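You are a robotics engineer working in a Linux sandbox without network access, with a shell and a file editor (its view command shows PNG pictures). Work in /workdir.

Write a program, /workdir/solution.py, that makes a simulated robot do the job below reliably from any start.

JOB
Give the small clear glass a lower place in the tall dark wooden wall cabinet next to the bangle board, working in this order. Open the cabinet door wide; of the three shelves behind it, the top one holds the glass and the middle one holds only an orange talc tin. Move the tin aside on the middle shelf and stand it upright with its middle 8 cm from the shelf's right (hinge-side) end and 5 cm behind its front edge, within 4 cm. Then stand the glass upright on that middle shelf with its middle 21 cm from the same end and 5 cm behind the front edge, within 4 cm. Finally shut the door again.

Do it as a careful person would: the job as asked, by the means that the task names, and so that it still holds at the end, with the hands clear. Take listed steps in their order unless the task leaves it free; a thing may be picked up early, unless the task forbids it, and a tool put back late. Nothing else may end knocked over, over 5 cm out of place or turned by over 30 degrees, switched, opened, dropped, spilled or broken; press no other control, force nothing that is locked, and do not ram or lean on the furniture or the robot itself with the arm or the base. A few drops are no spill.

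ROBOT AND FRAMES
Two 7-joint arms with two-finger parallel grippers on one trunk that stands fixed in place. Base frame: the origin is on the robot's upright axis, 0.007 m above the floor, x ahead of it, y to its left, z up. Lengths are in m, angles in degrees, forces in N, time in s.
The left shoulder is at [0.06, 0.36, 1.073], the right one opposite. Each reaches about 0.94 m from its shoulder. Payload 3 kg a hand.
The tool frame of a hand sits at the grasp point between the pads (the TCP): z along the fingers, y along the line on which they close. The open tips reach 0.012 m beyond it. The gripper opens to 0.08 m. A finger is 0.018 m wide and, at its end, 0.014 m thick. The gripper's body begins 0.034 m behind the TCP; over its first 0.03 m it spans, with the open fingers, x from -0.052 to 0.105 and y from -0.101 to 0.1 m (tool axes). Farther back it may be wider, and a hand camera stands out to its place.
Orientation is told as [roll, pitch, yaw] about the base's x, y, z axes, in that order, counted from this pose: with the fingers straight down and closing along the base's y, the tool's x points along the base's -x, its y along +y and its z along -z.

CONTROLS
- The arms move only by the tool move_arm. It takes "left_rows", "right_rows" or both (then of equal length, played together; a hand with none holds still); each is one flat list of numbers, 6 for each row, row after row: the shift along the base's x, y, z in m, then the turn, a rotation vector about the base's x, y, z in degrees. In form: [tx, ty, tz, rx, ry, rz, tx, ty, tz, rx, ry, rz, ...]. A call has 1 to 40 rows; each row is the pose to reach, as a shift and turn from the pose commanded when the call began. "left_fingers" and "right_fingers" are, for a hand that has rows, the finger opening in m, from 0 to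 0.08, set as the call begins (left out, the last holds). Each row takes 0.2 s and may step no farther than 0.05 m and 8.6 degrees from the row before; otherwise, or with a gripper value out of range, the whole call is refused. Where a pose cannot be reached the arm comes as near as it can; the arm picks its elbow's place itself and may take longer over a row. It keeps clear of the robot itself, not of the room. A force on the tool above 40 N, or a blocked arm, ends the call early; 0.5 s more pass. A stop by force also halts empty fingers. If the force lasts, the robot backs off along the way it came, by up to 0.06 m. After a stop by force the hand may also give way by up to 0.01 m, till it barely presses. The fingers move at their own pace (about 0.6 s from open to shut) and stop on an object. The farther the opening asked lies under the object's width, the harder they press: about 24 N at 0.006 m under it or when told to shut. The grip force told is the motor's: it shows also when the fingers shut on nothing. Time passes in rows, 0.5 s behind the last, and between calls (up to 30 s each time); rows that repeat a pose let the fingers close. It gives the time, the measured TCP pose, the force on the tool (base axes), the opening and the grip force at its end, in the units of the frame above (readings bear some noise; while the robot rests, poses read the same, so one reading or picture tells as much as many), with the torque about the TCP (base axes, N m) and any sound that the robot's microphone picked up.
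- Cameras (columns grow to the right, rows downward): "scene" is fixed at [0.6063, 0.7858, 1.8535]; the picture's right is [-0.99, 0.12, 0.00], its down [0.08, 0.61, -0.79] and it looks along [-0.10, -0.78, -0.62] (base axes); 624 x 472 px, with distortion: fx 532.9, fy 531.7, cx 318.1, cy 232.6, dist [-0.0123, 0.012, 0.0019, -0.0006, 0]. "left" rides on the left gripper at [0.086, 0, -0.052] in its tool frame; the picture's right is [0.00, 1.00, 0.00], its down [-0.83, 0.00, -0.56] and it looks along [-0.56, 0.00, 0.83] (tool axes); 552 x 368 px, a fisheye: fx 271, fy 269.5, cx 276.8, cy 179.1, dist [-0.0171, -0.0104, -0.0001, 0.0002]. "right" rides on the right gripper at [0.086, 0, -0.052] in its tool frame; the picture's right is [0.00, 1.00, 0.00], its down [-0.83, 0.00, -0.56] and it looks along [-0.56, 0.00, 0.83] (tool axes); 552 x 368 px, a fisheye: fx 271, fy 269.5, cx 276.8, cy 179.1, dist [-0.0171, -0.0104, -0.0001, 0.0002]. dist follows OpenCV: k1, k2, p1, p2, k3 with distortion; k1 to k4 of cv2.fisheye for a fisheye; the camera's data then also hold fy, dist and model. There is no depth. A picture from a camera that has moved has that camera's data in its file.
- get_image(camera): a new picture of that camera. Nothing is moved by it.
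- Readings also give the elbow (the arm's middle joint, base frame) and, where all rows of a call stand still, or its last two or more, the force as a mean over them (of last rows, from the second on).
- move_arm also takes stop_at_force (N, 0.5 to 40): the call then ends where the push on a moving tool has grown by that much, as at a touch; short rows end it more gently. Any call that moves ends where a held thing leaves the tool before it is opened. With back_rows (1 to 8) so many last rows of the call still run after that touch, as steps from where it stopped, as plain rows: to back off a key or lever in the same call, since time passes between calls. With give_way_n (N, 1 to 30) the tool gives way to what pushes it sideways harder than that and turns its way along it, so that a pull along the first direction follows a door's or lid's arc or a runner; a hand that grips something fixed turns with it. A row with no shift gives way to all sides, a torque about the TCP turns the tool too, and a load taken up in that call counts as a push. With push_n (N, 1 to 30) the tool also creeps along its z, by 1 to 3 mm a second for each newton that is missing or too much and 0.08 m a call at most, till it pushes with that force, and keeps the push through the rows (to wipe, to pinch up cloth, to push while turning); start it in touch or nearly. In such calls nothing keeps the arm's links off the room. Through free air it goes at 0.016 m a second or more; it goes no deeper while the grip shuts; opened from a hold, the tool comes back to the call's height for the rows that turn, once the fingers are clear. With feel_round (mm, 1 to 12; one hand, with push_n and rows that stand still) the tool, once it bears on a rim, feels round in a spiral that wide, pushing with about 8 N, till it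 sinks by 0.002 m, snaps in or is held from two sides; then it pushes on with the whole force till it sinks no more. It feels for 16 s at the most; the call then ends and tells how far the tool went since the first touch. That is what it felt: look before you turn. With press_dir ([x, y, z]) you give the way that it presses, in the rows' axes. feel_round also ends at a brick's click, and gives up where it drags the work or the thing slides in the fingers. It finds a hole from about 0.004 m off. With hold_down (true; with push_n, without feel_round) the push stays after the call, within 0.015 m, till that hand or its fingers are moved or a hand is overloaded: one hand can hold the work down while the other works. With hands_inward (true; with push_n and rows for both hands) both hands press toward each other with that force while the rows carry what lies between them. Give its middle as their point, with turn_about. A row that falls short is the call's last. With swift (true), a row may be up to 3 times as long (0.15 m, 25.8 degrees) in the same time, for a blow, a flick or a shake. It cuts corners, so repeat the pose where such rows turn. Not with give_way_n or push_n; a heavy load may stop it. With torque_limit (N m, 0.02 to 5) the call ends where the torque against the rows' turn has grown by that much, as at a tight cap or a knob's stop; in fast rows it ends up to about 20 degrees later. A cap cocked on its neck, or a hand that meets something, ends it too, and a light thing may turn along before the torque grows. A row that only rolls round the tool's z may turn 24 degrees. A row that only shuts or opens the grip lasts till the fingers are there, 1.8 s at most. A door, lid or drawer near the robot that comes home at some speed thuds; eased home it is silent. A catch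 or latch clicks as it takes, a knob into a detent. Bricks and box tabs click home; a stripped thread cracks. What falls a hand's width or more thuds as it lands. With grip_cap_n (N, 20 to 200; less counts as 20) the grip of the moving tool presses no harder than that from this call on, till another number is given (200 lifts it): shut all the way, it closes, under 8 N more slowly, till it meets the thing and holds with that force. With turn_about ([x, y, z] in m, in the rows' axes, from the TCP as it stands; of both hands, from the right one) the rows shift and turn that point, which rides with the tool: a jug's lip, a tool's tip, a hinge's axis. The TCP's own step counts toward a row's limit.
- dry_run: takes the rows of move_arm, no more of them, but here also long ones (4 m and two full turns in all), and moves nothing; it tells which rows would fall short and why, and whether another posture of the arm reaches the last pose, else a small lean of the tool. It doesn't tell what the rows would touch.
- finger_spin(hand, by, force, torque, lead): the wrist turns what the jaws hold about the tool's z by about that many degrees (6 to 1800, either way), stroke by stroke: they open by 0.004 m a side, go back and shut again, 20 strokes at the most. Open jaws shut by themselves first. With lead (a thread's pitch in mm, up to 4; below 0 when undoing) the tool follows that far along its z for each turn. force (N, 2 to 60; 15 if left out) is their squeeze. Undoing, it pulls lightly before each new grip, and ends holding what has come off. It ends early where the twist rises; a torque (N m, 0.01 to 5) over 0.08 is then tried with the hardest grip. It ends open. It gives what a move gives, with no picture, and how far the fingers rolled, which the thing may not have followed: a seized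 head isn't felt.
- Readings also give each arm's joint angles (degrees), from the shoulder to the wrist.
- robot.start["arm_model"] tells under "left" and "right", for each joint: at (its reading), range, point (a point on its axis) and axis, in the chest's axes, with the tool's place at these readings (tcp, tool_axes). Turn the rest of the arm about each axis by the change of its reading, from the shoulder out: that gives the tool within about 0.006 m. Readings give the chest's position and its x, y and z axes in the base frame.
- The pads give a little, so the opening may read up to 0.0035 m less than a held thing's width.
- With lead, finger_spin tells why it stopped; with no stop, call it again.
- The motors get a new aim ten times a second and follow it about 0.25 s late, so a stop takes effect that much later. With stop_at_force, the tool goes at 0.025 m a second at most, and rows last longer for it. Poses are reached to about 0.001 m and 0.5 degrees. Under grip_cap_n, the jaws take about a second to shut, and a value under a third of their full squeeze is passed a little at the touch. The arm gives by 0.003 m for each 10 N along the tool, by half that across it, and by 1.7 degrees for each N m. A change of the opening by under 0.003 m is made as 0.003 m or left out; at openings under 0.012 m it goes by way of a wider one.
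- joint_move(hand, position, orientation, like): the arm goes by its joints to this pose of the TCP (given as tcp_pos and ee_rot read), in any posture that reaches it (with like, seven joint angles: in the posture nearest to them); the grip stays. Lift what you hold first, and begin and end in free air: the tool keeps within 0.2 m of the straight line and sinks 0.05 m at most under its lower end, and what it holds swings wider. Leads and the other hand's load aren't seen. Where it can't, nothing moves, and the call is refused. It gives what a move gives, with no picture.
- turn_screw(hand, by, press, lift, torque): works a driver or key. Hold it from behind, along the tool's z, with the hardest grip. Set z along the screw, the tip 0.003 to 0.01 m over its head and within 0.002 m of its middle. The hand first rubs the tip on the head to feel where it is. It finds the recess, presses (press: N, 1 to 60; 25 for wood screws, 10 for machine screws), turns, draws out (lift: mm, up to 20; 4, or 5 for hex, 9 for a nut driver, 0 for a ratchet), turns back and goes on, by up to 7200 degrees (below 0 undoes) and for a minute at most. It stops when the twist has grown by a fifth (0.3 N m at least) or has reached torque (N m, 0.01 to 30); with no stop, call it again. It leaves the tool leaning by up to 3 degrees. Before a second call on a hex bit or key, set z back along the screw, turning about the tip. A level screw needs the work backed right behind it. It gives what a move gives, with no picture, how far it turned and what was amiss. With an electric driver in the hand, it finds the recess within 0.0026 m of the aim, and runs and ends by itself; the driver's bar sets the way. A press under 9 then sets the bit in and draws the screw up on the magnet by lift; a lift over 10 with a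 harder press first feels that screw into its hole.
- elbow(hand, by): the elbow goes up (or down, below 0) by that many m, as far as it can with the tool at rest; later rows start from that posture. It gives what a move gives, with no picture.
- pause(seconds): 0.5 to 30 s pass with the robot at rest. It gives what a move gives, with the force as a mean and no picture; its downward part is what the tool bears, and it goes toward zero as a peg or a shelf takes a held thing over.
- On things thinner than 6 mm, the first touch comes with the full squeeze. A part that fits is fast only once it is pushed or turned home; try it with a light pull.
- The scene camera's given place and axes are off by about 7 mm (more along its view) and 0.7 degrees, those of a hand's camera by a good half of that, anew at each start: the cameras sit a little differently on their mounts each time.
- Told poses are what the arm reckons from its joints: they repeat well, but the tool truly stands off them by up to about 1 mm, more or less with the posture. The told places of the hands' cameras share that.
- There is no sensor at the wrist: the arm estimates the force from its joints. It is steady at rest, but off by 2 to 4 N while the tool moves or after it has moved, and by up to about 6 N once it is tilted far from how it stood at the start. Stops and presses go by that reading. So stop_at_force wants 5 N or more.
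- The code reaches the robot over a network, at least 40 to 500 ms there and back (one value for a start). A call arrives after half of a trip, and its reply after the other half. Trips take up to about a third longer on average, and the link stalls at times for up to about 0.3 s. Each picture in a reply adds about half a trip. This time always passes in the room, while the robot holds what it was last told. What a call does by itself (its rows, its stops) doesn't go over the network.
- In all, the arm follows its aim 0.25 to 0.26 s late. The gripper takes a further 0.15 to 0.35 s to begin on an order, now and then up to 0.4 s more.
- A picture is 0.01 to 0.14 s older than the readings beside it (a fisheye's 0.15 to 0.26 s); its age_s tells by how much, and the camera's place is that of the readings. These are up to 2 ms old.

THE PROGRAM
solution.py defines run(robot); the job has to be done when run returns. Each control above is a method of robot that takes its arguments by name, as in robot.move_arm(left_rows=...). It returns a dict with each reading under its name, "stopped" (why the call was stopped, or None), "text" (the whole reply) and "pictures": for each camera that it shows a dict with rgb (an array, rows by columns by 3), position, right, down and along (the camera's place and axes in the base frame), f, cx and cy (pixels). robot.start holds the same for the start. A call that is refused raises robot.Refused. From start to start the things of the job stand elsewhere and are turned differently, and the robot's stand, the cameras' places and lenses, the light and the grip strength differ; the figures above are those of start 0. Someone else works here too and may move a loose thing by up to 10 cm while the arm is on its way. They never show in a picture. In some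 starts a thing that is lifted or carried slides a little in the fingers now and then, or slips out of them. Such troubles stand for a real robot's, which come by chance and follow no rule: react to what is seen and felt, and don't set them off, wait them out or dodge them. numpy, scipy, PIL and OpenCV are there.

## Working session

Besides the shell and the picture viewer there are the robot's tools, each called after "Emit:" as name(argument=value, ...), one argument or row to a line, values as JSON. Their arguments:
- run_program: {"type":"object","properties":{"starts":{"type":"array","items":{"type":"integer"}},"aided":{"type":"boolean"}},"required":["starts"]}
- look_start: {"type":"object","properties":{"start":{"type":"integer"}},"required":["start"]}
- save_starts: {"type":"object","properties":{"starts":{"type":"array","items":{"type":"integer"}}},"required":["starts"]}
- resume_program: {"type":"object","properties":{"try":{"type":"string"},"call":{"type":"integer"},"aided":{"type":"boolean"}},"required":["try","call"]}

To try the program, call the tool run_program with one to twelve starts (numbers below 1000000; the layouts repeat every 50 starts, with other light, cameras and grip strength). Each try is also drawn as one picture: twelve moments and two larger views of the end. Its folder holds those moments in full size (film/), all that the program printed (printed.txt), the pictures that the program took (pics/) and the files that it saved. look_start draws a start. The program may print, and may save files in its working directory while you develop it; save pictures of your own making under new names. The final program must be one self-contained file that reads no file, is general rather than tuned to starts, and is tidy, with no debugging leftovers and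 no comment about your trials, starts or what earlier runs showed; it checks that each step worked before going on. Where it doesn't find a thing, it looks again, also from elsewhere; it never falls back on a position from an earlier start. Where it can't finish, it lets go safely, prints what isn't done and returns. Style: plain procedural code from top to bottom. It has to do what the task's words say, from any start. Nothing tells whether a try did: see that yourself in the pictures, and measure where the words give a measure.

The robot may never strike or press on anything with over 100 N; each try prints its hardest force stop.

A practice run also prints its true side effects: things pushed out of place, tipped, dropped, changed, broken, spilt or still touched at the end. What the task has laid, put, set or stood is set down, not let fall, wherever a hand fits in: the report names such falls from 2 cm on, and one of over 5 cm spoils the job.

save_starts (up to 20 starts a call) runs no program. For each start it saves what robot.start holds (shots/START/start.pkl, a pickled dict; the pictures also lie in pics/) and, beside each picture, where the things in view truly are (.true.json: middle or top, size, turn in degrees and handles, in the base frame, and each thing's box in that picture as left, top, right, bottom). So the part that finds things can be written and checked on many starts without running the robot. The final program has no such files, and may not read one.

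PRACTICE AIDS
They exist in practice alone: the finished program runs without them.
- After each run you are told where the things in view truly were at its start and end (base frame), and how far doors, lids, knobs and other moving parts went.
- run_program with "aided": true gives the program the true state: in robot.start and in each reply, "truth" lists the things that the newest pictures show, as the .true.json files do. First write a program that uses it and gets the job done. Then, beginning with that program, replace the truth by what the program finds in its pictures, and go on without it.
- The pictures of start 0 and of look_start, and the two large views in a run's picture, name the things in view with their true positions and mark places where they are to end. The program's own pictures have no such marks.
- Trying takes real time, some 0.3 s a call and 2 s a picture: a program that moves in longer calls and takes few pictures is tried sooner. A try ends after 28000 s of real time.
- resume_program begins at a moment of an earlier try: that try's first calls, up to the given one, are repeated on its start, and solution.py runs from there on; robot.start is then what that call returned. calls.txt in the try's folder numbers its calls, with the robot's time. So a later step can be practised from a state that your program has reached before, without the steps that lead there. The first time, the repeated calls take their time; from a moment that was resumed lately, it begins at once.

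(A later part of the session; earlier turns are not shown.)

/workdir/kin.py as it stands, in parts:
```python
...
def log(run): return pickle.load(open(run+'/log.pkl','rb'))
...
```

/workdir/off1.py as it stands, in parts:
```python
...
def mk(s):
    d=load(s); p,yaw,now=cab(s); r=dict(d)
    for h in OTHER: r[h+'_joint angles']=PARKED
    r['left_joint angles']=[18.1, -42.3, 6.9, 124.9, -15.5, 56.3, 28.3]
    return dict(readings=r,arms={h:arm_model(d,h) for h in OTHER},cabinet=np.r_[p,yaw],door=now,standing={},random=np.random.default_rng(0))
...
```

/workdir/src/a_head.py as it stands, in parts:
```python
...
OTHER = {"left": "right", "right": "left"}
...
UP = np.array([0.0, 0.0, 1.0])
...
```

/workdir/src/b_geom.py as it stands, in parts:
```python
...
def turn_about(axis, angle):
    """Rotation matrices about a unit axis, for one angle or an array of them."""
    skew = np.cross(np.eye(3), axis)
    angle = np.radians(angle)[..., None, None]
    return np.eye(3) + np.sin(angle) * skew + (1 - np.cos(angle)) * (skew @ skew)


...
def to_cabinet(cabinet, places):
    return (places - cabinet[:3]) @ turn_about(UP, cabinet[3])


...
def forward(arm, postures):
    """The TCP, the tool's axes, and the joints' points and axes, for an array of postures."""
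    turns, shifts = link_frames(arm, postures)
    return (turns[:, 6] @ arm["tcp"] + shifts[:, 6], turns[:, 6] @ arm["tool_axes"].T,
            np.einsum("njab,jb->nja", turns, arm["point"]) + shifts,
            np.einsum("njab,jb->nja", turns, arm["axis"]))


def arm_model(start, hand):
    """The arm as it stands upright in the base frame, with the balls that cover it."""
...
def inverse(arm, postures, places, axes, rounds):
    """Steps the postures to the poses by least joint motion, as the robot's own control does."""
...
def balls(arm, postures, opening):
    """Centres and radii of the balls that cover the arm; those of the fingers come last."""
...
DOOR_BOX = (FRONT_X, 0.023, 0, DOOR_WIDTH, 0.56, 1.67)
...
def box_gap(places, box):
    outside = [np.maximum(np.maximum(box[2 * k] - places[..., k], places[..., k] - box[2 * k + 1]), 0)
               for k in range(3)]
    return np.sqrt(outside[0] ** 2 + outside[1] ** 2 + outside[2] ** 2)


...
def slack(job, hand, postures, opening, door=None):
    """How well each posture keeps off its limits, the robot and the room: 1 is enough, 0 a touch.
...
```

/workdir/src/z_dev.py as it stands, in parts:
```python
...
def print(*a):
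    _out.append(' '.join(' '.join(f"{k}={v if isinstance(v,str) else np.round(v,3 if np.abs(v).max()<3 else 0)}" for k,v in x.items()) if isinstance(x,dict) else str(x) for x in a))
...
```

```bash
cd /workdir && sed -n 100,118p runs/010_start4/dev.txt | cut -c1-200; cat > /tmp/a.py <<'E'
import sys; sys.path.insert(0,'/workdir')
import os; os.chdir('/workdir')
from off1 import *
import kin
for s in (1,2,3,4):
  L=kin.log(f'runs/010_start{s}'); job=mk(s); prev=dict(L[0][2])
  for i,(n,k,r) in enumerate(L):
    if n=='joint_move':
        h=k['hand']; q=np.array(r[h+'_joint angles']); e=q-k['like']; job['readings'].update(r)
        D=[t['now'] for t in r['truth'] if t['name']=='dark cabinet door']; job['door']=D[0] if D else job['door']
        if s==4 and i>115: job['door']=95
        line=np.linspace(prev[h+'_joint angles'],q,20); sl=slack(job,h,line,r[h+'_grip_width'])
        if np.abs(e).max()>8 or sl.min()<1 or (s==4 and i>115): print(s,i,h,np.round(k['like']),np.round(e),sl.min().round(2),round(r['time']-prev['time'],1))
    prev.update(r)
E
python3 /tmp/a.py
```

```text
   115 move l 188.2 [0.8211, 0.0785, 0.9886] [ -19   52   50   90 -146   36  -63] F [0.1, -2.4, -0.3] w 0.054 32.4 [88.3] ["stopped in row 12 (left hand): the force on the tool changed by as much as w
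   116 move l 189.9 [0.8211, 0.0785, 0.9886] [ -19   52   50   90 -146   36  -63] F [0.2, -2.6, -0.7] w 0.08 0.1 [88.3] 
   117 move l 191.9 [0.7132, 0.0934, 1.0] [ -29   34   56  116 -147   42  -50] F [-0.7, -2.6, 0.7] w 0.08 0.1 [88.3] 
   119 picture 23 [('c tin', [0.811, -0.051, 1.007], 0), ('glass', [0.825, 0.078, 0.975], 0)]
!placed [ 0.0007 -0.0003  0.    ]
swing from=95.0 to=0.0 flip=0.241 pitch=30.0 skew0=-21.0 skew1=36.0 skew2=17.0 hand=left posture=[-87. -59. 138.  37. -16. 132. -63.] slack=2.044 merit=20.0
   120 move l 200.5 [0.7121, 0.0925, 0.9999] [ -29   34   57  116 -147   42  -49] F [-1.4, -3.3, 0.1] w 0.0364 0.0 [88.3] 
   121 join l 207.1 [0.731, 0.0592, 1.3571] [ -44   26   84   96 -130   41  -57] F [-1.5, -2.4, -0.1] w 0.0364 0.1 [88.3] 
   122 join l 208.8 [0.5943, 0.0955, 1.6788] [ -62   25  118   78 -116   44  -69] F [0.1, -2.8, 0.3] w 0.0364 0.1 [88.3] 
   123 join l 210.5 [0.3708, 0.1614, 1.8844] [ -75   22  149   59 -103   47  -79] F [-1.6, -3.3, 3.0] w 0.0364 0.1 [88.3] 
   124 join l 212.5 [0.2309, 0.4025, 1.9966] [-70  14 131  18 -99  21 -75] F [1.6, -1.9, 4.8] w 0.0364 0.1 [88.3] 
   125 join l 214.2 [0.2299, -0.1436, 1.8408] [-65 -20 108  37 -91  27 -59] F [0.4, -1.6, 4.9] w 0.0364 0.0 [88.3] 
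   126 join l 216.0 [0.2661, -0.4069, 1.5102] [-65 -48 105  53 -94  38 -47] F [0.5, -2.0, 4.9] w 0.0364 0.0 [88.3] 
   127 join l 218.3 [0.3425, -0.3511, 1.4465] [-73 -50 120  48 -72  70 -51] F [-1.5, -2.3, 1.9] w 0.0364 0.1 [88.3] 
   128 join l 219.8 [0.3835, -0.2728, 1.2839] [-79 -55 128  43 -43 100 -57] F [-0.5, -2.1, 1.6] w 0.0364 0.1 [88.3] 
   129 join l 221.3 [0.3125, -0.1992, 1.1271] [-85 -59 136  38 -15 131 -63] F [-1.4, -1.9, -0.5] w 0.0364 0.1 [88.3] 
replay [1.9891]
   131 picture 24 [('c tin', [0.811, -0.051, 1.007], 0), ('glass', [0.825, 0.078, 0.975], 0)]
   132 move l 225.2 [0.329, -0.1594, 1.1026] [-75 -47 132  67 -15 117 -59] F [-2.5, -1.2, -0.8] w 0.0364 0.0 [88.3] 
1 17 left [ 60. -81. -45.  92.  -2.  99.  35.] [-68.  73. -15.  -7.  67.  37. -51.] 2.24 3.2
2 6 right [  0. -55. -30.  80. -15. 100.   0.] [-26.  12.  -4.   0.  24.  -1. -16.] 4.93 2.4
2 14 left [ 91. -67. -31. 106. -43. 113.  22.] [-29.  15.   0.   3.  18. -14. -18.] 5.4 3.2
2 15 left [ 74. -76. -50.  89.  -5.  95.  30.] [-28.  44. -23.  -3.  46.  13. -33.] 4.03 2.8
3 8 right [  0. -55. -30.  80. -15. 100.   0.] [-26.  12.  -4.   0.  24.  -1. -16.] 4.92 2.0
3 16 left [-48. -58.  56.  87.  28. 104.  25.] [ 21.  26.   8.   2. -27.  -7.  21.] -0.15 2.1
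3 17 left [-34. -57.  58. 117.  18.  96.   4.] [ 1.  1. -0. -0. -1. -0.  1.] 0.63 2.5
3 24 left [ 18. -56. -34. 120.  38.  85.  10.] [-59.  19.  24.  -4.  29.  32. -20.] 4.93 2.3
3 62 left [ 57.   0. -17.  86. -53.  58. -50.] [-8.  0.  8. -0. -0.  0. -0.] 5.4 1.7
3 66 left [  86.   -5.  -45.   91. -102.   42.  -83.] [-10.   1.   9.  -0.   1.  -1.   0.] 2.65 2.4
4 17 left [ 93. -79. -43.  71. -19. 107.  32.] [-109.   96.   -9.   -6.  105.   36.  -50.] 3.29 3.9
4 56 left [-71.  -0.  87. 101. -85.   1. -95.] [ 8. -0. -8.  0.  1.  0. -1.] 1.51 1.9
4 95 left [-41.  -3.  73.  95.  -2.  11. -27.] [-1. -0.  1. -0.  1.  0. -1.] 0.57 1.7
4 96 left [-36.   2.  69.  96. -39.  21. -64.] [-3.  0.  4. -0. -1.  0.  0.] 0.79 1.7
4 97 left [ -31.    7.   65.   96.  -77.   30. -102.] [-1.  0.  1. -0. -0.  0. -0.] 0.86 1.6
4 121 left [ -45.   30.   87.   97. -132.   43.  -59.] [ 1. -4. -3. -1.  2. -3.  2.] 2.46 6.6
4 122 left [ -61.   26.  118.   78. -117.   45.  -69.] [-1. -1.  0. -0.  1. -1. -0.] 4.77 1.7
4 123 left [ -77.   22.  149.   59. -102.   46.  -79.] [ 1.  0. -0.  0. -1.  1. -0.] 2.13 1.7
4 124 left [ -72.   16.  138.   22. -107.   22.  -72.] [ 3. -2. -8. -3.  8. -1. -3.] 1.77 2.0
4 125 left [-69. -16. 121.  37. -99.  30. -60.] [  4.  -3. -12.  -0.   8.  -2.   1.] 1.77 1.7
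4 126 left [-65. -49. 103.  53. -92.  37. -47.] [-0.  1.  2.  0. -2.  1.  0.] 1.26 1.8
4 127 left [-72. -52. 115.  47. -67.  69. -53.] [-1.  2.  5.  1. -5.  2.  1.] 2.63 2.3
4 128 left [-79. -56. 127.  42. -41. 100. -58.] [-0.  1.  1.  1. -1. -0.  1.] 2.85 1.5
4 129 left [-87. -59. 138.  37. -16. 132. -63.] [ 1. -0. -2.  1.  1. -1. -0.] 1.99 1.5
```

```bash
cd /workdir && sed -n 44,99p runs/010_start4/dev.txt | grep -v picture | cut -c1-170; sed -n 1,22p runs/010_start3/dev.txt | cut -c1-170; python3 -c "
from kin import *
L=log('runs/010_start3'); print(L[16][1]); print(L[16][2]['text'])"
```

```text
   50 move l 92.1 [0.4449, 0.1047, 1.4218] [  34  -42   -5  139  -41    6 -186] F [-0.1, -2.7, 2.2] w 0.0798 0.1 [88.3] 
   51 join l 93.9 [0.4674, 0.0835, 1.4816] [   5  -38   18  127  -47    9 -155] F [-1.1, -1.5, 0.7] w 0.0798 0.0 [88.3] 
   52 join l 95.5 [0.5324, 0.0466, 1.4797] [ -25  -35   42  115  -53   11 -124] F [-1.0, -2.3, 2.2] w 0.0798 0.0 [88.3] 
   53 join l 97.1 [0.6323, 0.0424, 1.4417] [-55 -32  66 103 -58  12 -94] F [-1.0, -3.4, 0.3] w 0.0798 0.1 [88.3] 
   56 join l 100.1 [0.689, 0.0858, 1.3621] [-63   0  79 101 -84   1 -96] F [-1.2, -2.0, 1.0] w 0.0798 0.0 [88.3] 
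   57 join l 101.9 [0.6343, 0.1867, 1.4551] [ -87   31  108  100 -112  -10  -96] F [-0.4, -2.6, 3.0] w 0.0798 0.1 [88.3] 
   60 join l 104.7 [0.6516, 0.0477, 1.2325] [ -64    9   89  112 -106   11  -74] F [1.3, -1.4, -1.1] w 0.0798 0.0 [88.3] 
   61 join l 106.2 [0.6108, 0.0546, 1.1533] [ -37   -7   70  125 -103   36  -55] F [0.5, -2.2, -0.1] w 0.0798 0.0 [88.3] 
!carry [0.0717 0.2196 0.9495] pitch=19.0 take=-40.0 slant=-0.11 put=-50.0 out=-25.0 down=-3.0 out x=-0.062 out y=0.014 down y=0.206 hand=left posture=[-52.  66.  85. 120.
   64 join l 113.5 [0.5989, 0.0203, 1.0861] [-42  11  74 124 -69  23 -20] F [0.4, -1.2, -1.5] w 0.0798 0.2 [88.3] 
   65 join l 115.1 [0.6228, 0.0044, 1.1037] [-45  29  77 122 -35   9  14] F [-0.7, -3.5, 0.1] w 0.0798 0.0 [88.3] 
   66 join l 116.7 [0.692, 0.0631, 1.1122] [-49  48  81 121  -2  -4  49] F [-0.8, -3.3, 0.3] w 0.0798 0.1 [88.3] 
   67 join l 118.3 [0.735, 0.1603, 1.0346] [-52  67  85 120  30 -18  83] F [-2.0, -2.6, 2.1] w 0.0798 0.1 [88.3] 
replay [2.0786]
   70 move l 120.9 [0.7734, 0.1202, 1.0353] [-42  65  80 109  32 -16  84] F [-1.5, -0.9, 0.3] w 0.0798 0.0 [88.3] 
   73 move l 124.9 [0.8115, 0.0812, 1.0351] [-30  64  74  97  33 -12  86] F [0.3, -2.3, -0.2] w 0.0798 0.0 [88.3] 
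   76 move l 128.0 [0.8115, 0.0813, 1.0351] [-31  64  74  97  33 -12  86] F [0.2, -2.2, -0.1] w 0.041 32.5 [88.3] 
   77 move l 129.4 [0.8116, 0.0811, 1.0465] [-30  62  73  97  34 -11  87] F [-1.9, -3.7, -0.9] w 0.041 32.7 [88.3] 
   80 move l 133.0 [0.8094, -0.0485, 1.0479] [-11  61  62  81  35  -1  91] F [-0.6, -1.7, 0.2] w 0.041 31.8 [88.3] 
   83 move l 137.1 [0.8092, -0.0486, 1.0351] [-11  62  63  81  34  -2  90] F [0.5, -3.4, 0.8] w 0.041 32.3 [88.3] ["stopped in row 12 (left hand): the force on the tool c
   84 move l 138.8 [0.8092, -0.0486, 1.0351] [-11  62  63  81  34  -2  90] F [0.4, -3.4, 1.1] w 0.08 0.0 [88.3] 
   85 move l 140.8 [0.7477, 0.0423, 1.047] [-36  62  79 107  36  -8  82] F [-1.6, -1.3, 1.6] w 0.08 0.1 [88.3] 
!placed [ 0.0001 -0.     -0.0005]
   88 join l 143.7 [0.6817, -0.0264, 1.2359] [-32  34  84 108  46 -15  90] F [-0.4, -2.3, 3.1] w 0.08 0.0 [88.3] 
   89 join l 145.3 [0.6783, 0.0725, 1.3641] [-45  10  87  99  81 -16  84] F [-1.6, -2.9, 1.1] w 0.08 0.0 [88.3] 
   90 join l 146.8 [0.6273, 0.0799, 1.4354] [-56 -17  85  93 111 -16  86] F [-0.6, -2.4, 0.0] w 0.08 0.1 [88.3] 
!carry [0.0619 0.1391 1.32  ] pitch=17.0 take=1.491 slant=-5.0 put=-1.303 out=-9.0 down=10.0 out x=-0.055 out y=0.01 down y=0.258 hand=left posture=[ -31.    7.   65.   9
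   93 join l 155.2 [0.6356, 0.0517, 1.5052] [-52 -13  81  93  76  -7  46] F [0.6, -2.1, 2.4] w 0.08 0.0 [88.3] 
   94 join l 156.9 [0.633, 0.0081, 1.5152] [-44  -7  75  95  33   1  12] F [0.2, -2.0, 1.0] w 0.08 0.1 [88.3] 
   95 join l 158.6 [0.6358, -0.0196, 1.4739] [-42  -3  74  95  -1  12 -28] F [-0.7, -3.8, 0.6] w 0.08 0.1 [88.3] 
   96 join l 160.3 [0.6534, -0.0134, 1.4099] [-40   2  72  96 -40  21 -64] F [-0.3, -1.1, -0.2] w 0.08 0.0 [88.3] 
   97 join l 161.9 [0.6846, 0.0188, 1.3587] [ -32    7   66   96  -77   30 -102] F [-1.1, -2.0, 1.2] w 0.08 0.1 [88.3] 
replay [1.5697]
   100 move l 164.6 [0.7387, 0.0092, 1.3583] [ -20   22   61   84  -86   38 -105] F [-0.1, -2.3, 0.4] w 0.08 0.2 [88.3] 
   103 move l 168.5 [0.7927, 0.0002, 1.3587] [  -9   34   57   69  -90   42 -112] F [-2.8, -1.5, 0.0] w 0.08 0.0 [88.3] 
   106 move l 171.5 [0.7928, 0.0003, 1.3587] [  -9   34   57   69  -90   42 -112] F [-2.7, -1.7, -0.4] w 0.054 32.8 [88.3] 
   107 move l 172.9 [0.7928, 0.0004, 1.3703] [  -8   34   57   67  -89   42 -114] F [-1.1, -2.5, -0.4] w 0.054 32.6 [88.3] 
   110 move l 176.2 [0.6781, 0.0226, 1.3703] [ -44    5   73   99  -67   16 -115] F [-0.8, -2.4, 1.7] w 0.054 32.9 [88.3] 
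   111 move l 181.6 [0.6897, 0.1302, 1.0121] [ -31   26   58  123 -135   49  -48] F [-2.8, -1.9, -0.9] w 0.054 32.5 [88.3] 
   112 move l 184.0 [0.8209, 0.0788, 1.0] [ -19   51   51   90 -145   35  -64] F [-0.5, -0.7, -0.9] w 0.054 32.9 [88.3] 
   1 move l 1.2 [0.5528, 0.3902, 1.3055] [ 1 -9 -4 95 -1 95 -3] F [1.0, -0.5, 1.1] w 0.0799 0.2 [16.9] 
   2 move l 3.9 [0.2997, 0.3894, 1.4199] [  0 -40  -3 101  -2 119  -3] F [1.6, -1.2, -0.1] w 0.0799 0.1 [16.9] 
   4 picture 0 [('c tin', [0.802, 0.003, 1.022], 0), ('glass', [0.784, -0.086, 1.36], 0)]
   6 picture 1 [('c tin', [0.802, 0.003, 1.022], 0), ('glass', [0.784, -0.086, 1.36], 0)]
!rough [ 0.0044 -0.0086 -0.01   -0.0069] 0.8026524434430953
   7 join r 9.9 [0.2864, -0.4094, 1.6164] [ 18 -28 -11  58  -9 123  21] F [-0.3, 1.8, -0.4] w 0.0799 0.0 [16.9] 
   8 join r 11.9 [0.0918, -0.6751, 1.5793] [-26 -43 -34  80   9  99 -16] F [-1.4, 2.2, 0.5] w 0.0799 0.0 [16.9] 
   9 join l 13.9 [0.2288, 0.4846, 1.4836] [-34 -43  -3  93   2 119  -9] F [0.1, -0.6, -0.5] w 0.0799 0.0 [16.9] 
   10 join l 15.8 [0.1366, 0.508, 1.5425] [-70 -46  -1  85   8 119 -16] F [1.3, 0.7, 1.0] w 0.0799 0.1 [16.9] 
   11 join l 17.4 [0.0804, 0.4773, 1.593] [-102  -49    0   78   11  119  -20] F [1.0, -0.6, -0.7] w 0.0799 0.0 [16.9] 
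   12 join l 19.8 [0.3594, 0.2641, 1.5842] [-82 -53  28  67  24 115  13] F [-1.3, 0.4, 1.8] w 0.0799 0.1 [16.9] 
   13 join l 22.1 [0.3223, -0.132, 1.4315] [-63 -59  55  57  39 111  46] F [-1.7, -2.0, 0.7] w 0.0799 0.0 [16.9] 
   15 picture 2 [('c tin', [0.802, 0.003, 1.022], 0), ('glass', [0.784, -0.086, 1.36], 0)]
   16 join l 25.3 [0.361, -0.0267, 1.3566] [-27 -32  64  89   1  97  46] F [0.9, 0.2, 1.5] w 0.0799 0.0 [16.9] 
   17 join l 27.8 [0.3562, 0.085, 1.2175] [-33 -55  58 117  17  96   5] F [-0.2, 0.1, 1.0] w 0.0799 0.1 [16.9] 
   18 join l 29.4 [0.3004, 0.2201, 1.0684] [-18 -54  58 148   6  89 -16] F [1.2, -0.1, 2.9] w 0.0799 0.1 [16.9] 
   19 join l 30.8 [0.3184, 0.1333, 1.2509] [ -7 -51  48 128 -12  91 -12] F [-1.0, -0.1, 1.3] w 0.0799 0.1 [16.9] 
   20 join l 32.1 [0.2915, 0.1156, 1.4583] [  6 -46  38 107 -31  93  -5] F [-0.5, -0.9, 2.5] w 0.0799 0.1 [16.9] 
   22 picture 3 [('c tin', [0.802, 0.003, 1.022], 0), ('glass', [0.784, -0.086, 1.36], 0)]
   23 join l 35.2 [0.3324, 0.2704, 1.4436] [ 12 -51   2 114   4  89   2] F [1.8, -2.0, 1.4] w 0.0799 0.0 [16.9] 
   24 join l 37.5 [0.3466, 0.4338, 1.4569] [-42 -36 -10 116  66 117 -11] F [2.6, -0.8, 1.2] w 0.0799 0.0 [16.9] 
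   26 picture 4 [('c tin', [0.802, 0.003, 1.022], 0), ('glass', [0.784, -0.086, 1.36], 0)]
{'hand': 'left', 'position': [0.36061889875411224, -0.027035506518150884, 1.356362325108186], 'orientation': [14.210756268320056, -25.63102209623433, 6.532624882026206], 'like': [-48.16696413243371, -57.94099521440922, 56.4853658659053, 87.03986280166554, 28.19310712680381, 103.56504421362048, 25.064264164177157]}
time: 25.3
left_tcp_pos: [0.361, -0.0267, 1.3566]
left_ee_rot: [14.0, -25.7, 6.8]
left_force: [0.9, 0.2, 1.5]
left_torque: [-0.06, 0.11, 0.17]
left_grip_width: 0.0799
left_grip_force: 0.0
left_joint angles: [-27.2, -31.9, 64.4, 88.7, 1.0, 96.8, 45.9]
left_elbow: [-0.0279, 0.2309, 1.36]
right_tcp_pos: [0.0919, -0.6757, 1.5794]
right_ee_rot: [22.9, -43.9, -48.4]
right_force: [-1.2, 2.7, 0.2]
right_torque: [-0.19, -0.05, -0.26]
right_grip_width: 0.0799
right_grip_force: 0.0
right_joint angles: [-25.9, -42.8, -33.5, 80.3, 8.5, 98.9, -16.3]
right_elbow: [-0.1068, -0.329, 1.3521]
chest position: [0.0, -0.0002, 1.073]
chest axes: [[1.0, -0.0001, 0.0001], [0.0001, 1.0, 0.0001], [-0.0001, -0.0001, 1.0]]
```

```bash
cd /workdir && sed -n 28,43p runs/010_start4/dev.txt | cut -c1-170; cat > /tmp/a.py <<'E'
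import sys; sys.path.insert(0,'/workdir')
import os; os.chdir('/workdir')
from off1 import *
import kin
for s in (1,2,3,4):
  L=kin.log(f'runs/010_start{s}'); job=mk(s); prev=dict(L[0][2])
  for i,(n,k,r) in enumerate(L):
    if n=='joint_move':
        h=k['hand']; q=np.array(r[h+'_joint angles']); e=q-k['like']; job['readings'].update(r); job['door']=95
        P=forward(job['arms'][h],np.array([k['like'],q]))[2]
        if P[0,3,0]<-.06 : print(s,i,h,P[0,3],P[1,3],np.abs(e).max().round())
        if s==4 and 36<i<50:
            line=np.linspace(prev[h+'_joint angles'],q,10); c,rad=balls(job['arms'][h],line,.036); g=box_gap(to_cabinet(job['cabinet'],c)@turn_about(UP,95),DOOR_BOX)-rad
            print('  door',i,g.min(1),g.argmin(1),np.round(e))
    prev.update(r)
E
python3 /tmp/a.py
```

```text
   31 move l 53.1 [0.6102, 0.2416, 1.1024] [-36 -15  51 136 -72  31 -73] F [-0.6, -1.1, -0.7] w 0.012 32.8 [17.3] 
   32 move l 56.3 [0.4891, 0.1811, 1.1023] [-21 -27  57 140 -43  58 -71] F [0.6, -3.4, -0.7] w 0.012 32.5 [37.4] 
   33 move l 59.5 [0.3955, 0.0838, 1.1024] [-25 -24  78 127 -29  84 -60] F [1.9, -3.4, 0.0] w 0.012 33.0 [57.4] 
   34 move l 62.6 [0.3407, -0.0406, 1.1022] [-50 -36 106 102 -14 100 -59] F [2.1, -0.7, 0.3] w 0.012 32.8 [77.7] 
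   35 move l 65.8 [0.3305, -0.1586, 1.102] [-69 -54 117  67  -4 116 -64] F [5.0, -0.8, -0.2] w 0.012 32.7 [95.2] 
   36 move l 68.6 [0.3305, -0.159, 1.102] [-69 -54 117  67  -3 116 -64] F [0.0, -1.4, -0.3] w 0.0358 0.1 [95.2] 
   37 move l 70.0 [0.315, -0.1989, 1.129] [-82 -63 120  37   0 131 -67] F [-0.8, -1.4, -1.9] w 0.0358 0.1 [95.2] 
   39 picture 6 [('c tin', [0.814, 0.079, 1.007], 0), ('glass', [0.796, 0.0, 1.345], 0)]
   40 join l 74.8 [0.4659, -0.2126, 1.3139] [-84 -66  88  39   2  97 -98] F [-1.1, -1.4, 0.2] w 0.0358 0.0 [95.2] 
   41 join l 76.4 [0.4323, -0.224, 1.5691] [ -84  -68   59   42    2   63 -129] F [-1.7, -0.5, 1.5] w 0.0358 0.0 [95.2] 
   42 join l 78.2 [0.2226, -0.2723, 1.7205] [ -85  -70   28   43    3   29 -159] F [-0.1, -2.1, 3.0] w 0.0358 0.1 [95.2] 
   43 join l 80.4 [0.2284, 0.1191, 1.8901] [ -84  -60   18   69   -4   25 -141] F [-1.8, -0.1, 3.2] w 0.0358 0.0 [88.3] 
   44 join l 82.7 [0.202, 0.5293, 1.8264] [ -80  -48    9   93  -18   23 -119] F [-2.2, -1.1, 3.6] w 0.0358 0.1 [88.3] 
   45 join l 85.2 [0.3394, 0.5296, 1.7208] [ -45  -46    6  109  -20   17 -145] F [-1.4, -1.8, 0.0] w 0.0358 0.1 [88.3] 
   46 join l 87.0 [0.4749, 0.3683, 1.5821] [  -7  -44    2  124  -28   11 -168] F [0.0, -1.8, 1.6] w 0.0358 0.1 [88.3] 
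   47 join l 89.0 [0.4446, 0.1044, 1.4217] [  34  -42   -5  139  -41    6 -186] F [-1.2, -2.9, 1.6] w 0.0358 0.1 [88.3] 
1 7 right [-0.158 -0.401  1.313] [-0.155 -0.398  1.315] 1.0
1 22 left [-0.074  0.275  1.358] [-0.072  0.273  1.359] 1.0
1 23 left [-0.069  0.314  1.369] [-0.069  0.313  1.37 ] 0.0
1 24 left [-0.061  0.339  1.375] [-0.06   0.341  1.376] 1.0
1 25 left [-0.081  0.302  1.362] [-0.081  0.308  1.363] 2.0
1 26 left [-0.095  0.261  1.343] [-0.094  0.262  1.344] 1.0
1 46 left [-0.131  0.355  1.338] [-0.13   0.361  1.339] 2.0
1 47 left [-0.114  0.508  1.306] [-0.113  0.511  1.305] 1.0
1 51 left [-0.148  0.383  1.324] [-0.146  0.389  1.325] 2.0
1 52 left [-0.111  0.263  1.333] [-0.11   0.269  1.336] 2.0
1 56 left [-0.064  0.289  1.367] [-0.063  0.291  1.368] 1.0
2 6 right [-0.158 -0.401  1.313] [-0.107 -0.33   1.352] 26.0
2 18 right [-0.158 -0.401  1.313] [-0.156 -0.397  1.315] 1.0
3 8 right [-0.158 -0.401  1.313] [-0.108 -0.329  1.352] 26.0
3 9 left [-0.069  0.272  1.36 ] [-0.072  0.276  1.36 ] 2.0
3 17 left [-0.101  0.169  1.284] [-0.099  0.175  1.29 ] 1.0
3 18 left [-0.139  0.215  1.288] [-0.135  0.224  1.297] 2.0
3 19 left [-0.141  0.275  1.316] [-0.141  0.275  1.316] 0.0
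3 20 left [-0.126  0.329  1.34 ] [-0.125  0.33   1.341] 0.0
3 23 left [-0.129  0.397  1.337] [-0.129  0.396  1.337] 0.0
3 24 left [-0.138  0.471  1.307] [-0.041  0.289  1.375] 59.0
3 27 left [-0.089  0.308  1.359] [-0.085  0.304  1.36 ] 2.0
3 28 left [-0.13   0.347  1.338] [-0.131  0.347  1.338] 0.0
3 29 left [-0.158  0.401  1.313] [-0.157  0.403  1.313] 0.0
3 31 right [-0.073 -0.266  1.356] [-0.078 -0.272  1.356] 2.0
3 48 right [-0.09  -0.318  1.36 ] [-0.091 -0.32   1.36 ] 1.0
3 49 right [-0.129 -0.354  1.339] [-0.129 -0.353  1.339] 0.0
3 50 right [-0.158 -0.401  1.313] [-0.158 -0.397  1.314] 1.0
3 51 left [-0.16   0.387  1.313] [-0.16   0.38   1.314] 2.0
3 52 left [-0.167  0.371  1.308] [-0.168  0.368  1.307] 1.0
3 53 left [-0.18   0.357  1.294] [-0.182  0.353  1.293] 1.0
3 54 left [-0.168  0.267  1.287] [-0.168  0.268  1.288] 1.0
3 55 left [-0.126  0.187  1.278] [-0.126  0.194  1.284] 2.0
3 59 left [-0.103  0.298  1.349] [-0.102  0.301  1.35 ] 1.0
3 128 left [-0.097  0.277  1.347] [-0.098  0.282  1.348] 1.0
3 129 left [-0.158  0.401  1.313] [-0.157  0.396  1.315] 1.0
3 131 right [-0.119 -0.463  1.326] [-0.117 -0.46   1.329] 1.0
3 132 right [-0.066 -0.51   1.334] [-0.066 -0.507  1.336] 1.0
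3 150 right [-0.077 -0.436  1.36 ] [-0.077 -0.43   1.361] 2.0
3 151 right [-0.158 -0.401  1.313] [-0.158 -0.398  1.314] 1.0
3 153 left [-0.068  0.4    1.371] [-0.068  0.4    1.371] 0.0
4 7 right [-0.158 -0.401  1.313] [-0.156 -0.397  1.315] 1.0
  door 40 [0.054 0.055 0.056 0.056 0.052 0.048 0.044 0.04  0.036 0.032] [50 50 50 43 43 43 43 43 43 43] [ 0. -0. -0.  0.  0.  0. -0.]
  door 41 [0.032 0.029 0.026 0.024 0.023 0.021 0.021 0.019 0.018 0.019] [43 43 43 43 43 43 39 39 39 39] [ 1.  1.  2.  1. -2. -0.  0.]
  door 42 [0.019 0.02  0.023 0.027 0.032 0.042 0.063 0.076 0.086 0.097] [39 39 39 39 39 39 39 20 24 24] [ 1.  1.  2. -0. -4.  0.  2.]
  door 43 [0.097 0.072 0.051 0.037 0.037 0.053 0.075 0.088 0.101 0.119] [24 24 24 24 24 24 22 22 21 21] [-0. -0. -0.  0. -0. -0.  0.]
  door 44 [0.119 0.142 0.169 0.198 0.229 0.241 0.25  0.257 0.263 0.27 ] [21 21 21 21 21 13 13 12 12 12] [ 3.  0. -1. -0. -4.  0.  2.]
  door 45 [0.27  0.277 0.285 0.294 0.304 0.315 0.326 0.337 0.349 0.362] [12 12 12 12 12 12 12 12 12 12] [-1. -0.  1.  0.  2. -0. -1.]
4 46 left [-0.099  0.345  1.358] [-0.099  0.34   1.358] 3.0
  door 46 [0.362 0.375 0.382 0.381 0.38  0.38  0.381 0.382 0.373 0.353] [12 12  3  3  3  3  3  3 46 46] [-2. -0.  1.  0.  3. -1. -2.]
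4 47 left [-0.062  0.448  1.363] [-0.061  0.45   1.363] 2.0
  door 47 [0.353 0.333 0.313 0.292 0.267 0.243 0.22  0.197 0.172 0.144] [46 46 46 45 45 45 45 45 50 50] [ 0. -0. -0. -0. -2.  0.  2.]
4 51 left [-0.079  0.343  1.368] [-0.077  0.347  1.369] 1.0
```

```bash
cd /workdir && cat > /tmp/a.py <<'E'
import sys,glob; sys.path.insert(0,'/workdir')
import os; os.chdir('/workdir')
from off1 import *
import kin
rows=[]
for run in sorted(glob.glob('runs/*/log.pkl')):
  s=int(run.split('start')[1].split('/')[0]); L=kin.log(run[:-8]); job=mk(s%50); prev=dict(L[0][2])
  for i,(n,k,r) in enumerate(L):
    if n=='joint_move' and 'like' in k:
        h=k['hand']; q=np.array(r[h+'_joint angles']); e=np.abs(q-k['like']).max(); q0=np.array(prev[h+'_joint angles'])
        out=[]
        for g in (np.array(k['like']),q):
            t,R,P,_=forward(job['arms'][h],np.linspace(q0,g,30))
            tilt=np.degrees(np.arccos(-R[:,2,2]))
            out+=[np.abs(g-q0).max(),np.linalg.norm(t-np.linspace(t[0],t[-1],30),axis=1).max()*1000,1000*(min(t[0,2],t[-1,2])-t[:,2].min()),tilt[0],tilt[-1],tilt.max()]
        rows.append([s,i,e]+out)
        if e>14: print(run[5:16],i,q0.round(),np.round(k['like']),q.round(),np.round(out))
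    prev.update(r)
rows=np.array(rows); ok=rows[rows[:,2]<=14]; print(len(ok)); print(np.percentile(ok[:,3:9],[0,10,50,90,100],axis=0))
print(ok[(ok[:,6]<55)&(ok[:,7]<55)][:,:9].round())
E
python3 /tmp/a.py
```

```text
009_start0/ 15 [114. -62. -16. 124. -87. 134.  10.] [ 96. -70. -32. 105. -48. 115.  21.] [ 65. -52. -34. 108. -27.  98.   2.] [39. 20.  1. 59. 18. 59. 60. 39. 15. 59. 18. 59.]
009_start0/ 16 [ 65. -52. -34. 108. -27.  98.   2.] [ 79. -78. -49.  86.  -9.  96.  31.] [ 52. -28. -81.  82.  45. 111.  -6.] [30. 33.  0. 18. 70. 70. 72. 52. 19. 18. 70. 70.]
010_start1/ 17 [ 74. -67. -23. 107. -35. 118.  20.] [ 60. -81. -45.  92.  -2.  99.  35.] [ -8.  -8. -60.  85.  65. 136. -16.] [ 32.  25.   0.  16.  71.  71. 100.  80.  21.  16.  71.  71.]
010_start2/ 6 [ 18. -28. -11.  60.  -8. 121.  22.] [  0. -55. -30.  80. -15. 100.   0.] [-26. -43. -34.  80.   9.  99. -16.] [27. 32.  0. 27. 48. 48. 44. 52.  0. 27. 48. 48.]
010_start2/ 14 [108. -58. -13. 124. -81. 132.  13.] [ 91. -67. -31. 106. -43. 113.  22.] [ 62. -52. -31. 109. -25.  99.   4.] [38. 20.  1. 60. 17. 60. 57. 38. 16. 60. 17. 60.]
010_start2/ 15 [ 62. -52. -31. 109. -25.  99.   4.] [ 74. -76. -50.  89.  -5.  95.  30.] [ 45. -33. -72.  86.  42. 108.  -3.] [26. 29.  0. 17. 70. 70. 66. 45. 11. 17. 70. 70.]
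010_start3/ 8 [ 18. -28. -11.  58.  -9. 123.  21.] [  0. -55. -30.  80. -15. 100.   0.] [-26. -43. -34.  80.   9.  99. -16.] [27. 30.  0. 26. 48. 48. 44. 51.  0. 26. 49. 49.]
010_start3/ 16 [-63. -59.  55.  57.  39. 111.  46.] [-48. -58.  56.  87.  28. 104.  25.] [-27. -32.  64.  89.   1.  97.  46.] [30. 11.  0. 39. 29. 39. 38. 52.  0. 39. 29. 39.]
010_start3/ 24 [ 12. -51.   2. 114.   4.  89.   2.] [ 18. -56. -34. 120.  38.  85.  10.] [-42. -36. -10. 116.  66. 117. -11.] [36.  8.  0. 28. 69. 69. 63. 48. 36. 28. 69. 69.]
010_start4/ 17 [ 90. -69. -28.  98. -46. 110.  17.] [ 93. -79. -43.  71. -19. 107.  32.] [-15.  16. -52.  65.  86. 142. -18.] [ 27.  13.   0.  30.  68.  68. 132. 134.   2.  30.  68.  68.]
200
[[  4.965   0.123   0.        nan   1.281     nan]
 [ 23.496   5.608   0.        nan  29.832     nan]
 [ 30.962  14.331   0.        nan  60.7       nan]
 [ 38.583  29.347   0.        nan  93.16      nan]
 [185.6   104.746  23.331     nan 151.97      nan]]
[[  6.  40.   0.  60.   2.   0.  45.  43.  45.]
 [  0.   6.   3.  29.  47.   0.   5.   1.   5.]
 [  0.   8.   4.  21.   8.   0.  17.  38.  38.]
 [  0.  11.   6.  31.  17.   0.  38.  54.  54.]
 [  0.  20.   3.  39.  10.   0.  36.  36.  36.]
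 [  0.  43.   7.  25.  12.   0.  41.  22.  41.]
 [  0.  44.   4.  22.  13.   0.  22.  38.  38.]
 [  0.  45.   0.  22.  15.   0.  38.  46.  46.]
 [  1.   7.   1.  27.  45.   0.   0.  48.  48.]
 [  1.   8.   1.  24.   4.   0.   0.  16.  16.]
 [  1.   9.   0.  25.   3.   0.  16.  37.  37.]
 [  1.  12.   4.  31.  12.   0.  37.  52.  52.]
 [  1.  22.   1.  39.  12.   0.  47.  12.  47.]
 [  1.  23.   0.  21.  25.   0.  12.   8.  12.]
 [  1.  24.   1.  21.  29.   0.   9.  25.  25.]
 [  1.  25.   2.  35.   6.   0.  25.  43.  43.]
 [  1.  67.   7.  38.  19.   4.  39.  33.  39.]
 [  1.  68.   3.  39.  20.   0.  33.  54.  54.]
 [  1.  89.   2.  25.  17.   0.  54.  44.  54.]
 [  2.   7.   3.  39.  27.   0.   0.  38.  38.]
 [  2.  10.   5.  30.  16.   0.  38.  53.  53.]
 [  2.  18.   1.  26.   8.   0.  48.  48.  48.]
 [  2.  21.   0.  39.  12.   0.  37.  43.  43.]
 [  2.  22.   0.  39.  27.   0.  43.  52.  53.]
 [  3.   7.   3.  27.  27.   0.   0.  27.  27.]
 [  3.   9.   2.  36.  10.   0.   0.  11.  11.]
 [  3.  10.   1.  37.   9.   0.  12.  22.  22.]
 [  3.  11.   5.  37.   8.   0.  23.  33.  33.]
 [  3.  12.   3.  32.  46.   0.  33.  42.  42.]
 [  3.  13.   2.  33.  51.   0.  42.  39.  43.]
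 [  3.  17.   1.  42.  11.   0.  29.  28.  29.]
 [  3.  18.   2.  31.   8.   0.  27.  41.  41.]
 [  3.  19.   0.  20.  11.   0.  41.  47.  47.]
 [  3.  28.   0.  28.   7.   0.  47.  40.  47.]
 [  3.  29.   0.  27.   6.   0.  41.  48.  48.]
 [  3.  48.   1.  33.   6.   0.  36.  24.  36.]
 [  3.  49.   0.  33.   8.   0.  24.  33.  33.]
 [  3.  50.   1.  33.  10.   0.  33.  48.  48.]
 [  3.  51.   2.  33.  14.   0.  49.  47.  49.]
 [  3.  52.   1.  34.  13.   0.  47.  42.  47.]
 [  3.  53.   1.  34.  13.   0.  43.  39.  43.]
 [  3.  54.   1.  36.  10.   0.  39.  51.  51.]
 [  3. 125.   3.  38.  16.   0.  55.  19.  55.]
 [  3. 126.   4.  39.  15.   0.  19.  32.  32.]
 [  3. 127.   1.  38.  25.   0.  32.   6.  32.]
 [  3. 128.   1.  37.  25.   0.   6.  35.  35.]
 [  3. 129.   1.  37.  35.   0.  34.  48.  48.]
 [  3. 131.   1.  38.  17.   0.  48.  35.  48.]
 [  3. 132.   1.  37.  16.   0.  34.  37.  37.]
 [  3. 133.   0.  38.  14.   0.  37.  53.  53.]
 [  3. 148.   2.  35.  46.  23.  53.  39.  53.]
 [  3. 149.   1.  35.  19.   0.  39.  49.  49.]
 [  3. 150.   2.  25.  35.   0.  49.  48.  49.]
 [  3. 151.   1.  26.  42.   0.  48.  48.  49.]
 [  3. 153.   0.  35. 105.   0.  48.  35.  48.]
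 [  3. 156.   1.  26.   8.   0.  35.  35.  35.]
 [  3. 157.   1.  26.   4.   0.  35.  34.  35.]
 [  4.   7.   1.  27.  44.   0.   0.  48.  48.]
 [  4.   8.   3.  26.   2.   0.   0.  17.  17.]
 [  4.   9.   5.  26.   7.   0.  18.  38.  38.]
 [  4.  12.   5.  34.   5.   0.  38.  50.  50.]
 [  4.  26.   3.  33.  21.   0.  43.  21.  43.]
 [  4.  65.   1.  34.  12.   1.  44.  47.  47.]]/tmp/a.py:14: RuntimeWarning: invalid value encountered in arccos
  tilt=np.degrees(np.arccos(-R[:,2,2]))
```

```bash
cd /workdir && cat > /tmp/a.py <<'E'
import sys,glob; sys.path.insert(0,'/workdir')
import os; os.chdir('/workdir')
from off1 import *
import kin
rows=[]
for run in sorted(glob.glob('runs/*/log.pkl')):
  s=int(run.split('start')[1].split('/')[0]); L=kin.log(run[:-8]); job=mk(s%50); prev=dict(L[0][2])
  for i,(n,k,r) in enumerate(L):
    if n=='joint_move' and 'like' in k:
        h=k['hand']; q=np.array(r[h+'_joint angles']); e=np.abs(q-k['like']).max(); q0=np.array(prev[h+'_joint angles'])
        out=[]
        for g in (np.array(k['like']),q):
            t,R,P,_=forward(job['arms'][h],np.linspace(q0,g,30))
            up=np.einsum('nab,b->na',R,R[0].T@UP); lean=np.degrees(np.arccos(np.clip(up[:,2],-1,1)))
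            rv=Rotation.from_matrix(R[-1]@R[0].T).as_rotvec(); sl=Rotation.from_rotvec(np.linspace(0,1,30)[:,None]*rv).as_matrix()@R[0]
            out+=[np.degrees(np.linalg.norm(rv)),np.linalg.norm(t[-1]-t[0])*1000,lean[-1],lean.max(),np.degrees(Rotation.from_matrix(sl@R.transpose(0,2,1)).magnitude().max()),np.abs(g-q0).max()]
        rows.append([s,i,e,10*(r['time']-prev['time'])]+out)
        if s==4 and i==43:
            job['door']=95; Q=q0[None]
            for p,a in zip(np.linspace(t[0],t[-1],30)[::3],sl[::3]):
                Q,ok=inverse(job['arms'][h],Q,p[None],a[None],5); c,rad=balls(job['arms'][h],Q,.036); g=box_gap(to_cabinet(job['cabinet'],c)@turn_about(UP,95),DOOR_BOX)-rad; print(Q.round(),g.min().round(3),g.argmin())
    prev.update(r)
rows=np.array(rows); ok=rows[rows[:,2]<=14]; print(rows[rows[:,2]>14].round()); print(np.percentile(ok,[0,10,50,90,100],axis=0).round()); print(ok[np.argsort(-ok[:,4])[:12]].round())
E
python3 /tmp/a.py
```

```text
[[ -85.  -70.   28.   43.    3.   29. -159.]] 0.097 24
[[ -83.  -74.   26.   54.    3.   25. -157.]] 0.073 24
[[ -82.  -75.   24.   61.    3.   23. -156.]] 0.054 24
[[ -82.  -75.   23.   66.    3.   22. -154.]] 0.044 24
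[[ -82.  -75.   21.   69.    3.   21. -153.]] 0.043 24
[[ -83.  -74.   20.   71.    4.   21. -152.]] 0.038 38
[[ -84.  -72.   19.   73.    4.   21. -150.]] 0.051 42
[[ -85.  -70.   18.   73.    4.   22. -149.]] 0.077 38
[[ -86.  -67.   17.   72.    5.   23. -148.]] 0.097 22
[[ -87.  -63.   17.   70.    5.   24. -147.]] 0.108 21
[[  0.  15.  31.  25.  59. 136.  58.  58.   5.  39.  59. 136.  58.  58.  13.  60.]
 [  0.  16.  54.  25.  68. 225.  65.  65.   5.  30.  68. 225.  65.  65.  14.  72.]
 [  1.  17.  73.  32.  71. 228.  67.  67.   2.  32.  71. 228.  67.  67.  29. 100.]
 [  2.   6.  26.  24.  29. 344.  22.  22.   1.  27.  29. 343.  22.  22.   3.  44.]
 [  2.  14.  29.  32.  59. 139.  59.  59.   5.  38.  59. 140.  59.  59.  13.  57.]
 [  2.  15.  46.  28.  68. 227.  65.  65.   4.  26.  68. 227.  65.  65.  12.  66.]
 [  3.   8.  26.  20.  29. 332.  22.  22.   1.  27.  29. 331.  22.  22.   3.  44.]
 [  3.  16.  27.  21.  20. 134.  18.  18.   1.  30.  20. 134.  18.  18.   7.  38.]
 [  3.  24.  59.  23.  64. 164.  64.  64.   1.  36.  64. 164.  64.  64.  14.  63.]
 [  4.  17. 109.  39.  60. 198.  59.  59.   0.  27.  60. 197.  59.  59.  28. 132.]]
[[  0.   5.   0.   9.   0.   1.   0.   0.   0.   5.   0.   1.   0.   0.   0.   1.]
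 [  0.  12.   0.  15.  17.  72.   7.   7.   1.  23.  17.  72.   7.   7.   1.  23.]
 [  3.  52.   2.  17.  33. 148.  24.  24.   2.  31.  33. 148.  24.  24.   2.  31.]
 [  4. 125.   5.  37.  61. 329.  54.  54.   4.  39.  61. 329.  54.  54.   4.  39.]
 [  6. 157.  12. 159. 170. 611. 129. 131. 174. 186. 170. 612. 129. 131. 174. 186.]]
[[  6.  50.   1.  52. 170. 168. 129. 131. 174. 186. 170. 169. 129. 131. 174. 186.]
 [  4.  67.   0.  16.  85. 131.  74.  74.   1.  35.  85. 131.  74.  74.   1.  35.]
 [  4.  66.   0.  16.  85.  90.  71.  71.   1.  35.  85.  91.  71.  71.   2.  35.]
 [  4.  65.   1.  16.  84.  33.  70.  70.   2.  34.  84.  34.  70.  70.   2.  34.]
 [  4.  64.   1.  62.  82.  77.  76.  76.   3.  35.  82.  77.  77.  77.   3.  35.]
 [  6.  46.   5.  25.  74.  97.  67.  67.   4.  71.  74.  97.  66.  66.   4.  67.]
 [  4.  96.   4.  17.  71.  67.  69.  69.   1.  39.  71.  68.  69.  69.   1.  40.]
 [  4.  95.   1.  17.  71.  49.  70.  70.   0.  39.  71.  49.  70.  70.   0.  40.]
 [  4.  94.   3.  17.  71.  46.  70.  70.   0.  40.  71.  46.  71.  71.   0.  42.]
 [  4.  93.   2.  73.  71.  76.  70.  70.   1.  38.  71.  76.  70.  70.   1.  40.]
 [  4.  97.   1.  16.  71.  68.  69.  69.   1.  38.  71.  68.  70.  70.   1.  38.]
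 [  3.  63.   1.  24.  68.  96.  67.  67.   3.  38.  68.  96.  67.  67.   3.  38.]]
```

```bash
cd /workdir && cat > /tmp/a.py <<'E'
import sys,glob; sys.path.insert(0,'/workdir')
import os; os.chdir('/workdir')
from off1 import *
import kin
import matplotlib; matplotlib.use('Agg'); import matplotlib.pyplot as plt
E
cat > jm.py <<'E'
import glob
from off1 import *
import kin
D=[]
def nul(arm,q):
    t,R,P,A=forward(arm,q[None]); J=np.vstack([np.cross(A[0],t[0]-P[0]).T,A[0].T]); u,s,v=np.linalg.svd(J); return v[-1],s[-1]
for run in sorted(glob.glob('runs/*/log.pkl')):
  s=int(run.split('start')[1].split('/')[0]); L=kin.log(run[:-8]); arms={h:arm_model(L[0][2],h) for h in OTHER}; prev=dict(L[0][2])
  for i,(n,k,r) in enumerate(L):
    if n=='joint_move' and 'like' in k:
        h=k['hand']; q=np.array(r[h+'_joint angles']); l=np.array(k['like']); N,sv=nul(arms[h],l)
        D.append(dict(s=s,i=i,h=h,q=q,l=l,q0=np.array(prev[h+'_joint angles']),n=N,sv=sv,d=N@(q-l),n2=nul(arms[h],q)[0],arm=arms[h],k=k))
    prev.update(r)
if __name__=='__main__':
  ok=[d for d in D if abs(d['d'])<9 and d['h']=='left']
  A=np.array([np.r_[d['n'],-d['n']*d['l'],d['n']@(d['q0']-d['l'])] for d in ok]); b=np.array([d['d'] for d in ok])
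  x=least_squares(lambda x:A@x-b,np.zeros(15),loss='soft_l1',f_scale=.3).x; print(x,np.median(np.abs(A@x-b)),np.median(np.abs(b)))
  A=np.array([np.r_[d['n'],-d['n']@d['l']] for d in ok]); x=least_squares(lambda x:A@x-b,np.zeros(8),loss='soft_l1',f_scale=.3).x; print(x[:7]/x[7],x[7],np.median(np.abs(A@x-b)))
  rest=x[:7]/x[7]
  T=np.array([[d['s'],d['i'],d['n']@(rest-d['l']),d['d'],d['n2']@(rest-d['q']),100*d['sv']] for d in D]); T[:,2:4]*=np.sign(T[:,2:3])
  print(T[np.argsort(-T[:,2])][:40].round(1).tolist()); print(T[np.abs(T[:,3])>9].round(1).tolist())
E
python3 jm.py
```

```text
[-1.043 -0.01  -1.346 -0.755 -1.484  1.965 -0.676  0.066  0.065  0.025  0.009  0.05   0.031  0.041  0.009] 0.6323815487459932 2.6124372983016624
[ -9.591  10.401  -0.088  64.09  -38.592  30.041 -28.389] 0.04841858081554757 0.8200085693838901
[[0.0, 12.0, 188.6, 10.8, -179.1, 21.7], [2.0, 11.0, 181.0, 10.3, -170.3, 21.7], [4.0, 13.0, 151.4, 8.3, 142.0, 22.1], [1.0, 13.0, 146.8, -7.4, -155.5, 21.7], [0.0, 15.0, 142.2, 48.4, -96.6, 18.6], [4.0, 125.0, 138.6, 15.7, -115.9, 2.0], [2.0, 14.0, 138.0, 43.1, -94.3, 18.7], [0.0, 11.0, 135.9, 7.4, -127.2, 20.0], [0.0, 43.0, 135.6, 9.0, 124.5, 12.0], [1.0, 16.0, 132.1, 7.2, -124.8, 18.8], [4.0, 16.0, 129.8, 1.5, -128.4, 17.4], [0.0, 123.0, 129.6, 9.5, -113.9, 8.8], [0.0, 125.0, 128.8, 7.0, -117.0, 5.0], [0.0, 42.0, 127.6, 3.9, -122.6, 10.1], [2.0, 10.0, 127.0, 6.8, -119.2, 19.5], [4.0, 12.0, 124.6, 7.1, -116.0, 20.3], [0.0, 126.0, 123.7, 7.6, -109.9, 6.6], [1.0, 42.0, 123.5, 6.5, 120.3, 9.4], [0.0, 122.0, 122.0, 8.4, 112.3, 8.6], [3.0, 67.0, 120.9, 7.1, 115.1, 12.3], [0.0, 127.0, 120.8, 5.8, -110.0, 7.5], [1.0, 43.0, 118.9, -2.8, 120.9, 7.1], [0.0, 90.0, 109.5, 6.5, 104.8, 14.1], [0.0, 124.0, 109.3, 1.8, -105.8, 7.6], [6.0, 49.0, 108.7, 7.9, 100.9, 18.7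], [6.0, 46.0, 108.4, 7.5, 101.0, 18.7], [4.0, 43.0, 108.3, 0.0, 108.3, 10.2], [3.0, 66.0, 108.2, 13.2, 92.6, 11.1], [3.0, 33.0, 106.8, 5.1, 104.7, 16.3], [3.0, 70.0, 106.6, -2.4, 109.4, 13.3], [3.0, 11.0, 105.9, 6.4, 97.7, 12.3], [3.0, 32.0, 104.9, 5.3, 99.7, 16.4], [3.0, 97.0, 104.7, 2.8, 102.5, 7.6], [1.0, 67.0, 104.7, 10.1, 92.1, 6.1], [1.0, 90.0, 104.2, 2.7, 102.0, 4.9], [4.0, 129.0, 103.6, 2.8, -98.5, 2.5], [4.0, 121.0, 102.9, 6.5, 100.6, 11.2], [3.0, 75.0, 102.7, 4.5, 101.6, 11.8], [0.0, 41.0, 102.5, -1.4, -105.2, 9.0], [0.0, 118.0, 102.3, 4.9, 99.2, 15.7]]
[[0.0, 12.0, 188.6, 10.8, -179.1, 21.7], [0.0, 15.0, 142.2, 48.4, -96.6, 18.6], [0.0, 16.0, 67.7, 89.8, 63.4, 13.8], [0.0, 91.0, 44.3, 11.3, -12.3, 13.9], [0.0, 119.0, 64.0, 10.6, -47.9, 14.4], [0.0, 123.0, 129.6, 9.5, -113.9, 8.8], [1.0, 17.0, 66.1, 125.5, -4.0, 15.2], [1.0, 67.0, 104.7, 10.1, 92.1, 6.1], [2.0, 6.0, 25.3, 40.5, 21.2, 12.4], [2.0, 11.0, 181.0, 10.3, -170.3, 21.7], [2.0, 14.0, 138.0, 43.1, -94.3, 18.7], [2.0, 15.0, 64.2, 78.9, 35.0, 14.4], [3.0, 8.0, 25.3, 40.3, 21.1, 12.4], [3.0, 16.0, 67.4, 48.3, 20.0, 13.7], [3.0, 24.0, 7.9, 78.8, 72.5, 19.4], [3.0, 62.0, 58.4, 11.4, -46.9, 14.0], [3.0, 66.0, 108.2, 13.2, 92.6, 11.1], [4.0, 17.0, 71.7, 152.4, 99.8, 10.8], [4.0, 56.0, 97.0, 10.6, 93.3, 0.5], [4.0, 88.0, 17.0, -9.8, -24.4, 9.7], [4.0, 125.0, 138.6, 15.7, -115.9, 2.0]]
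```

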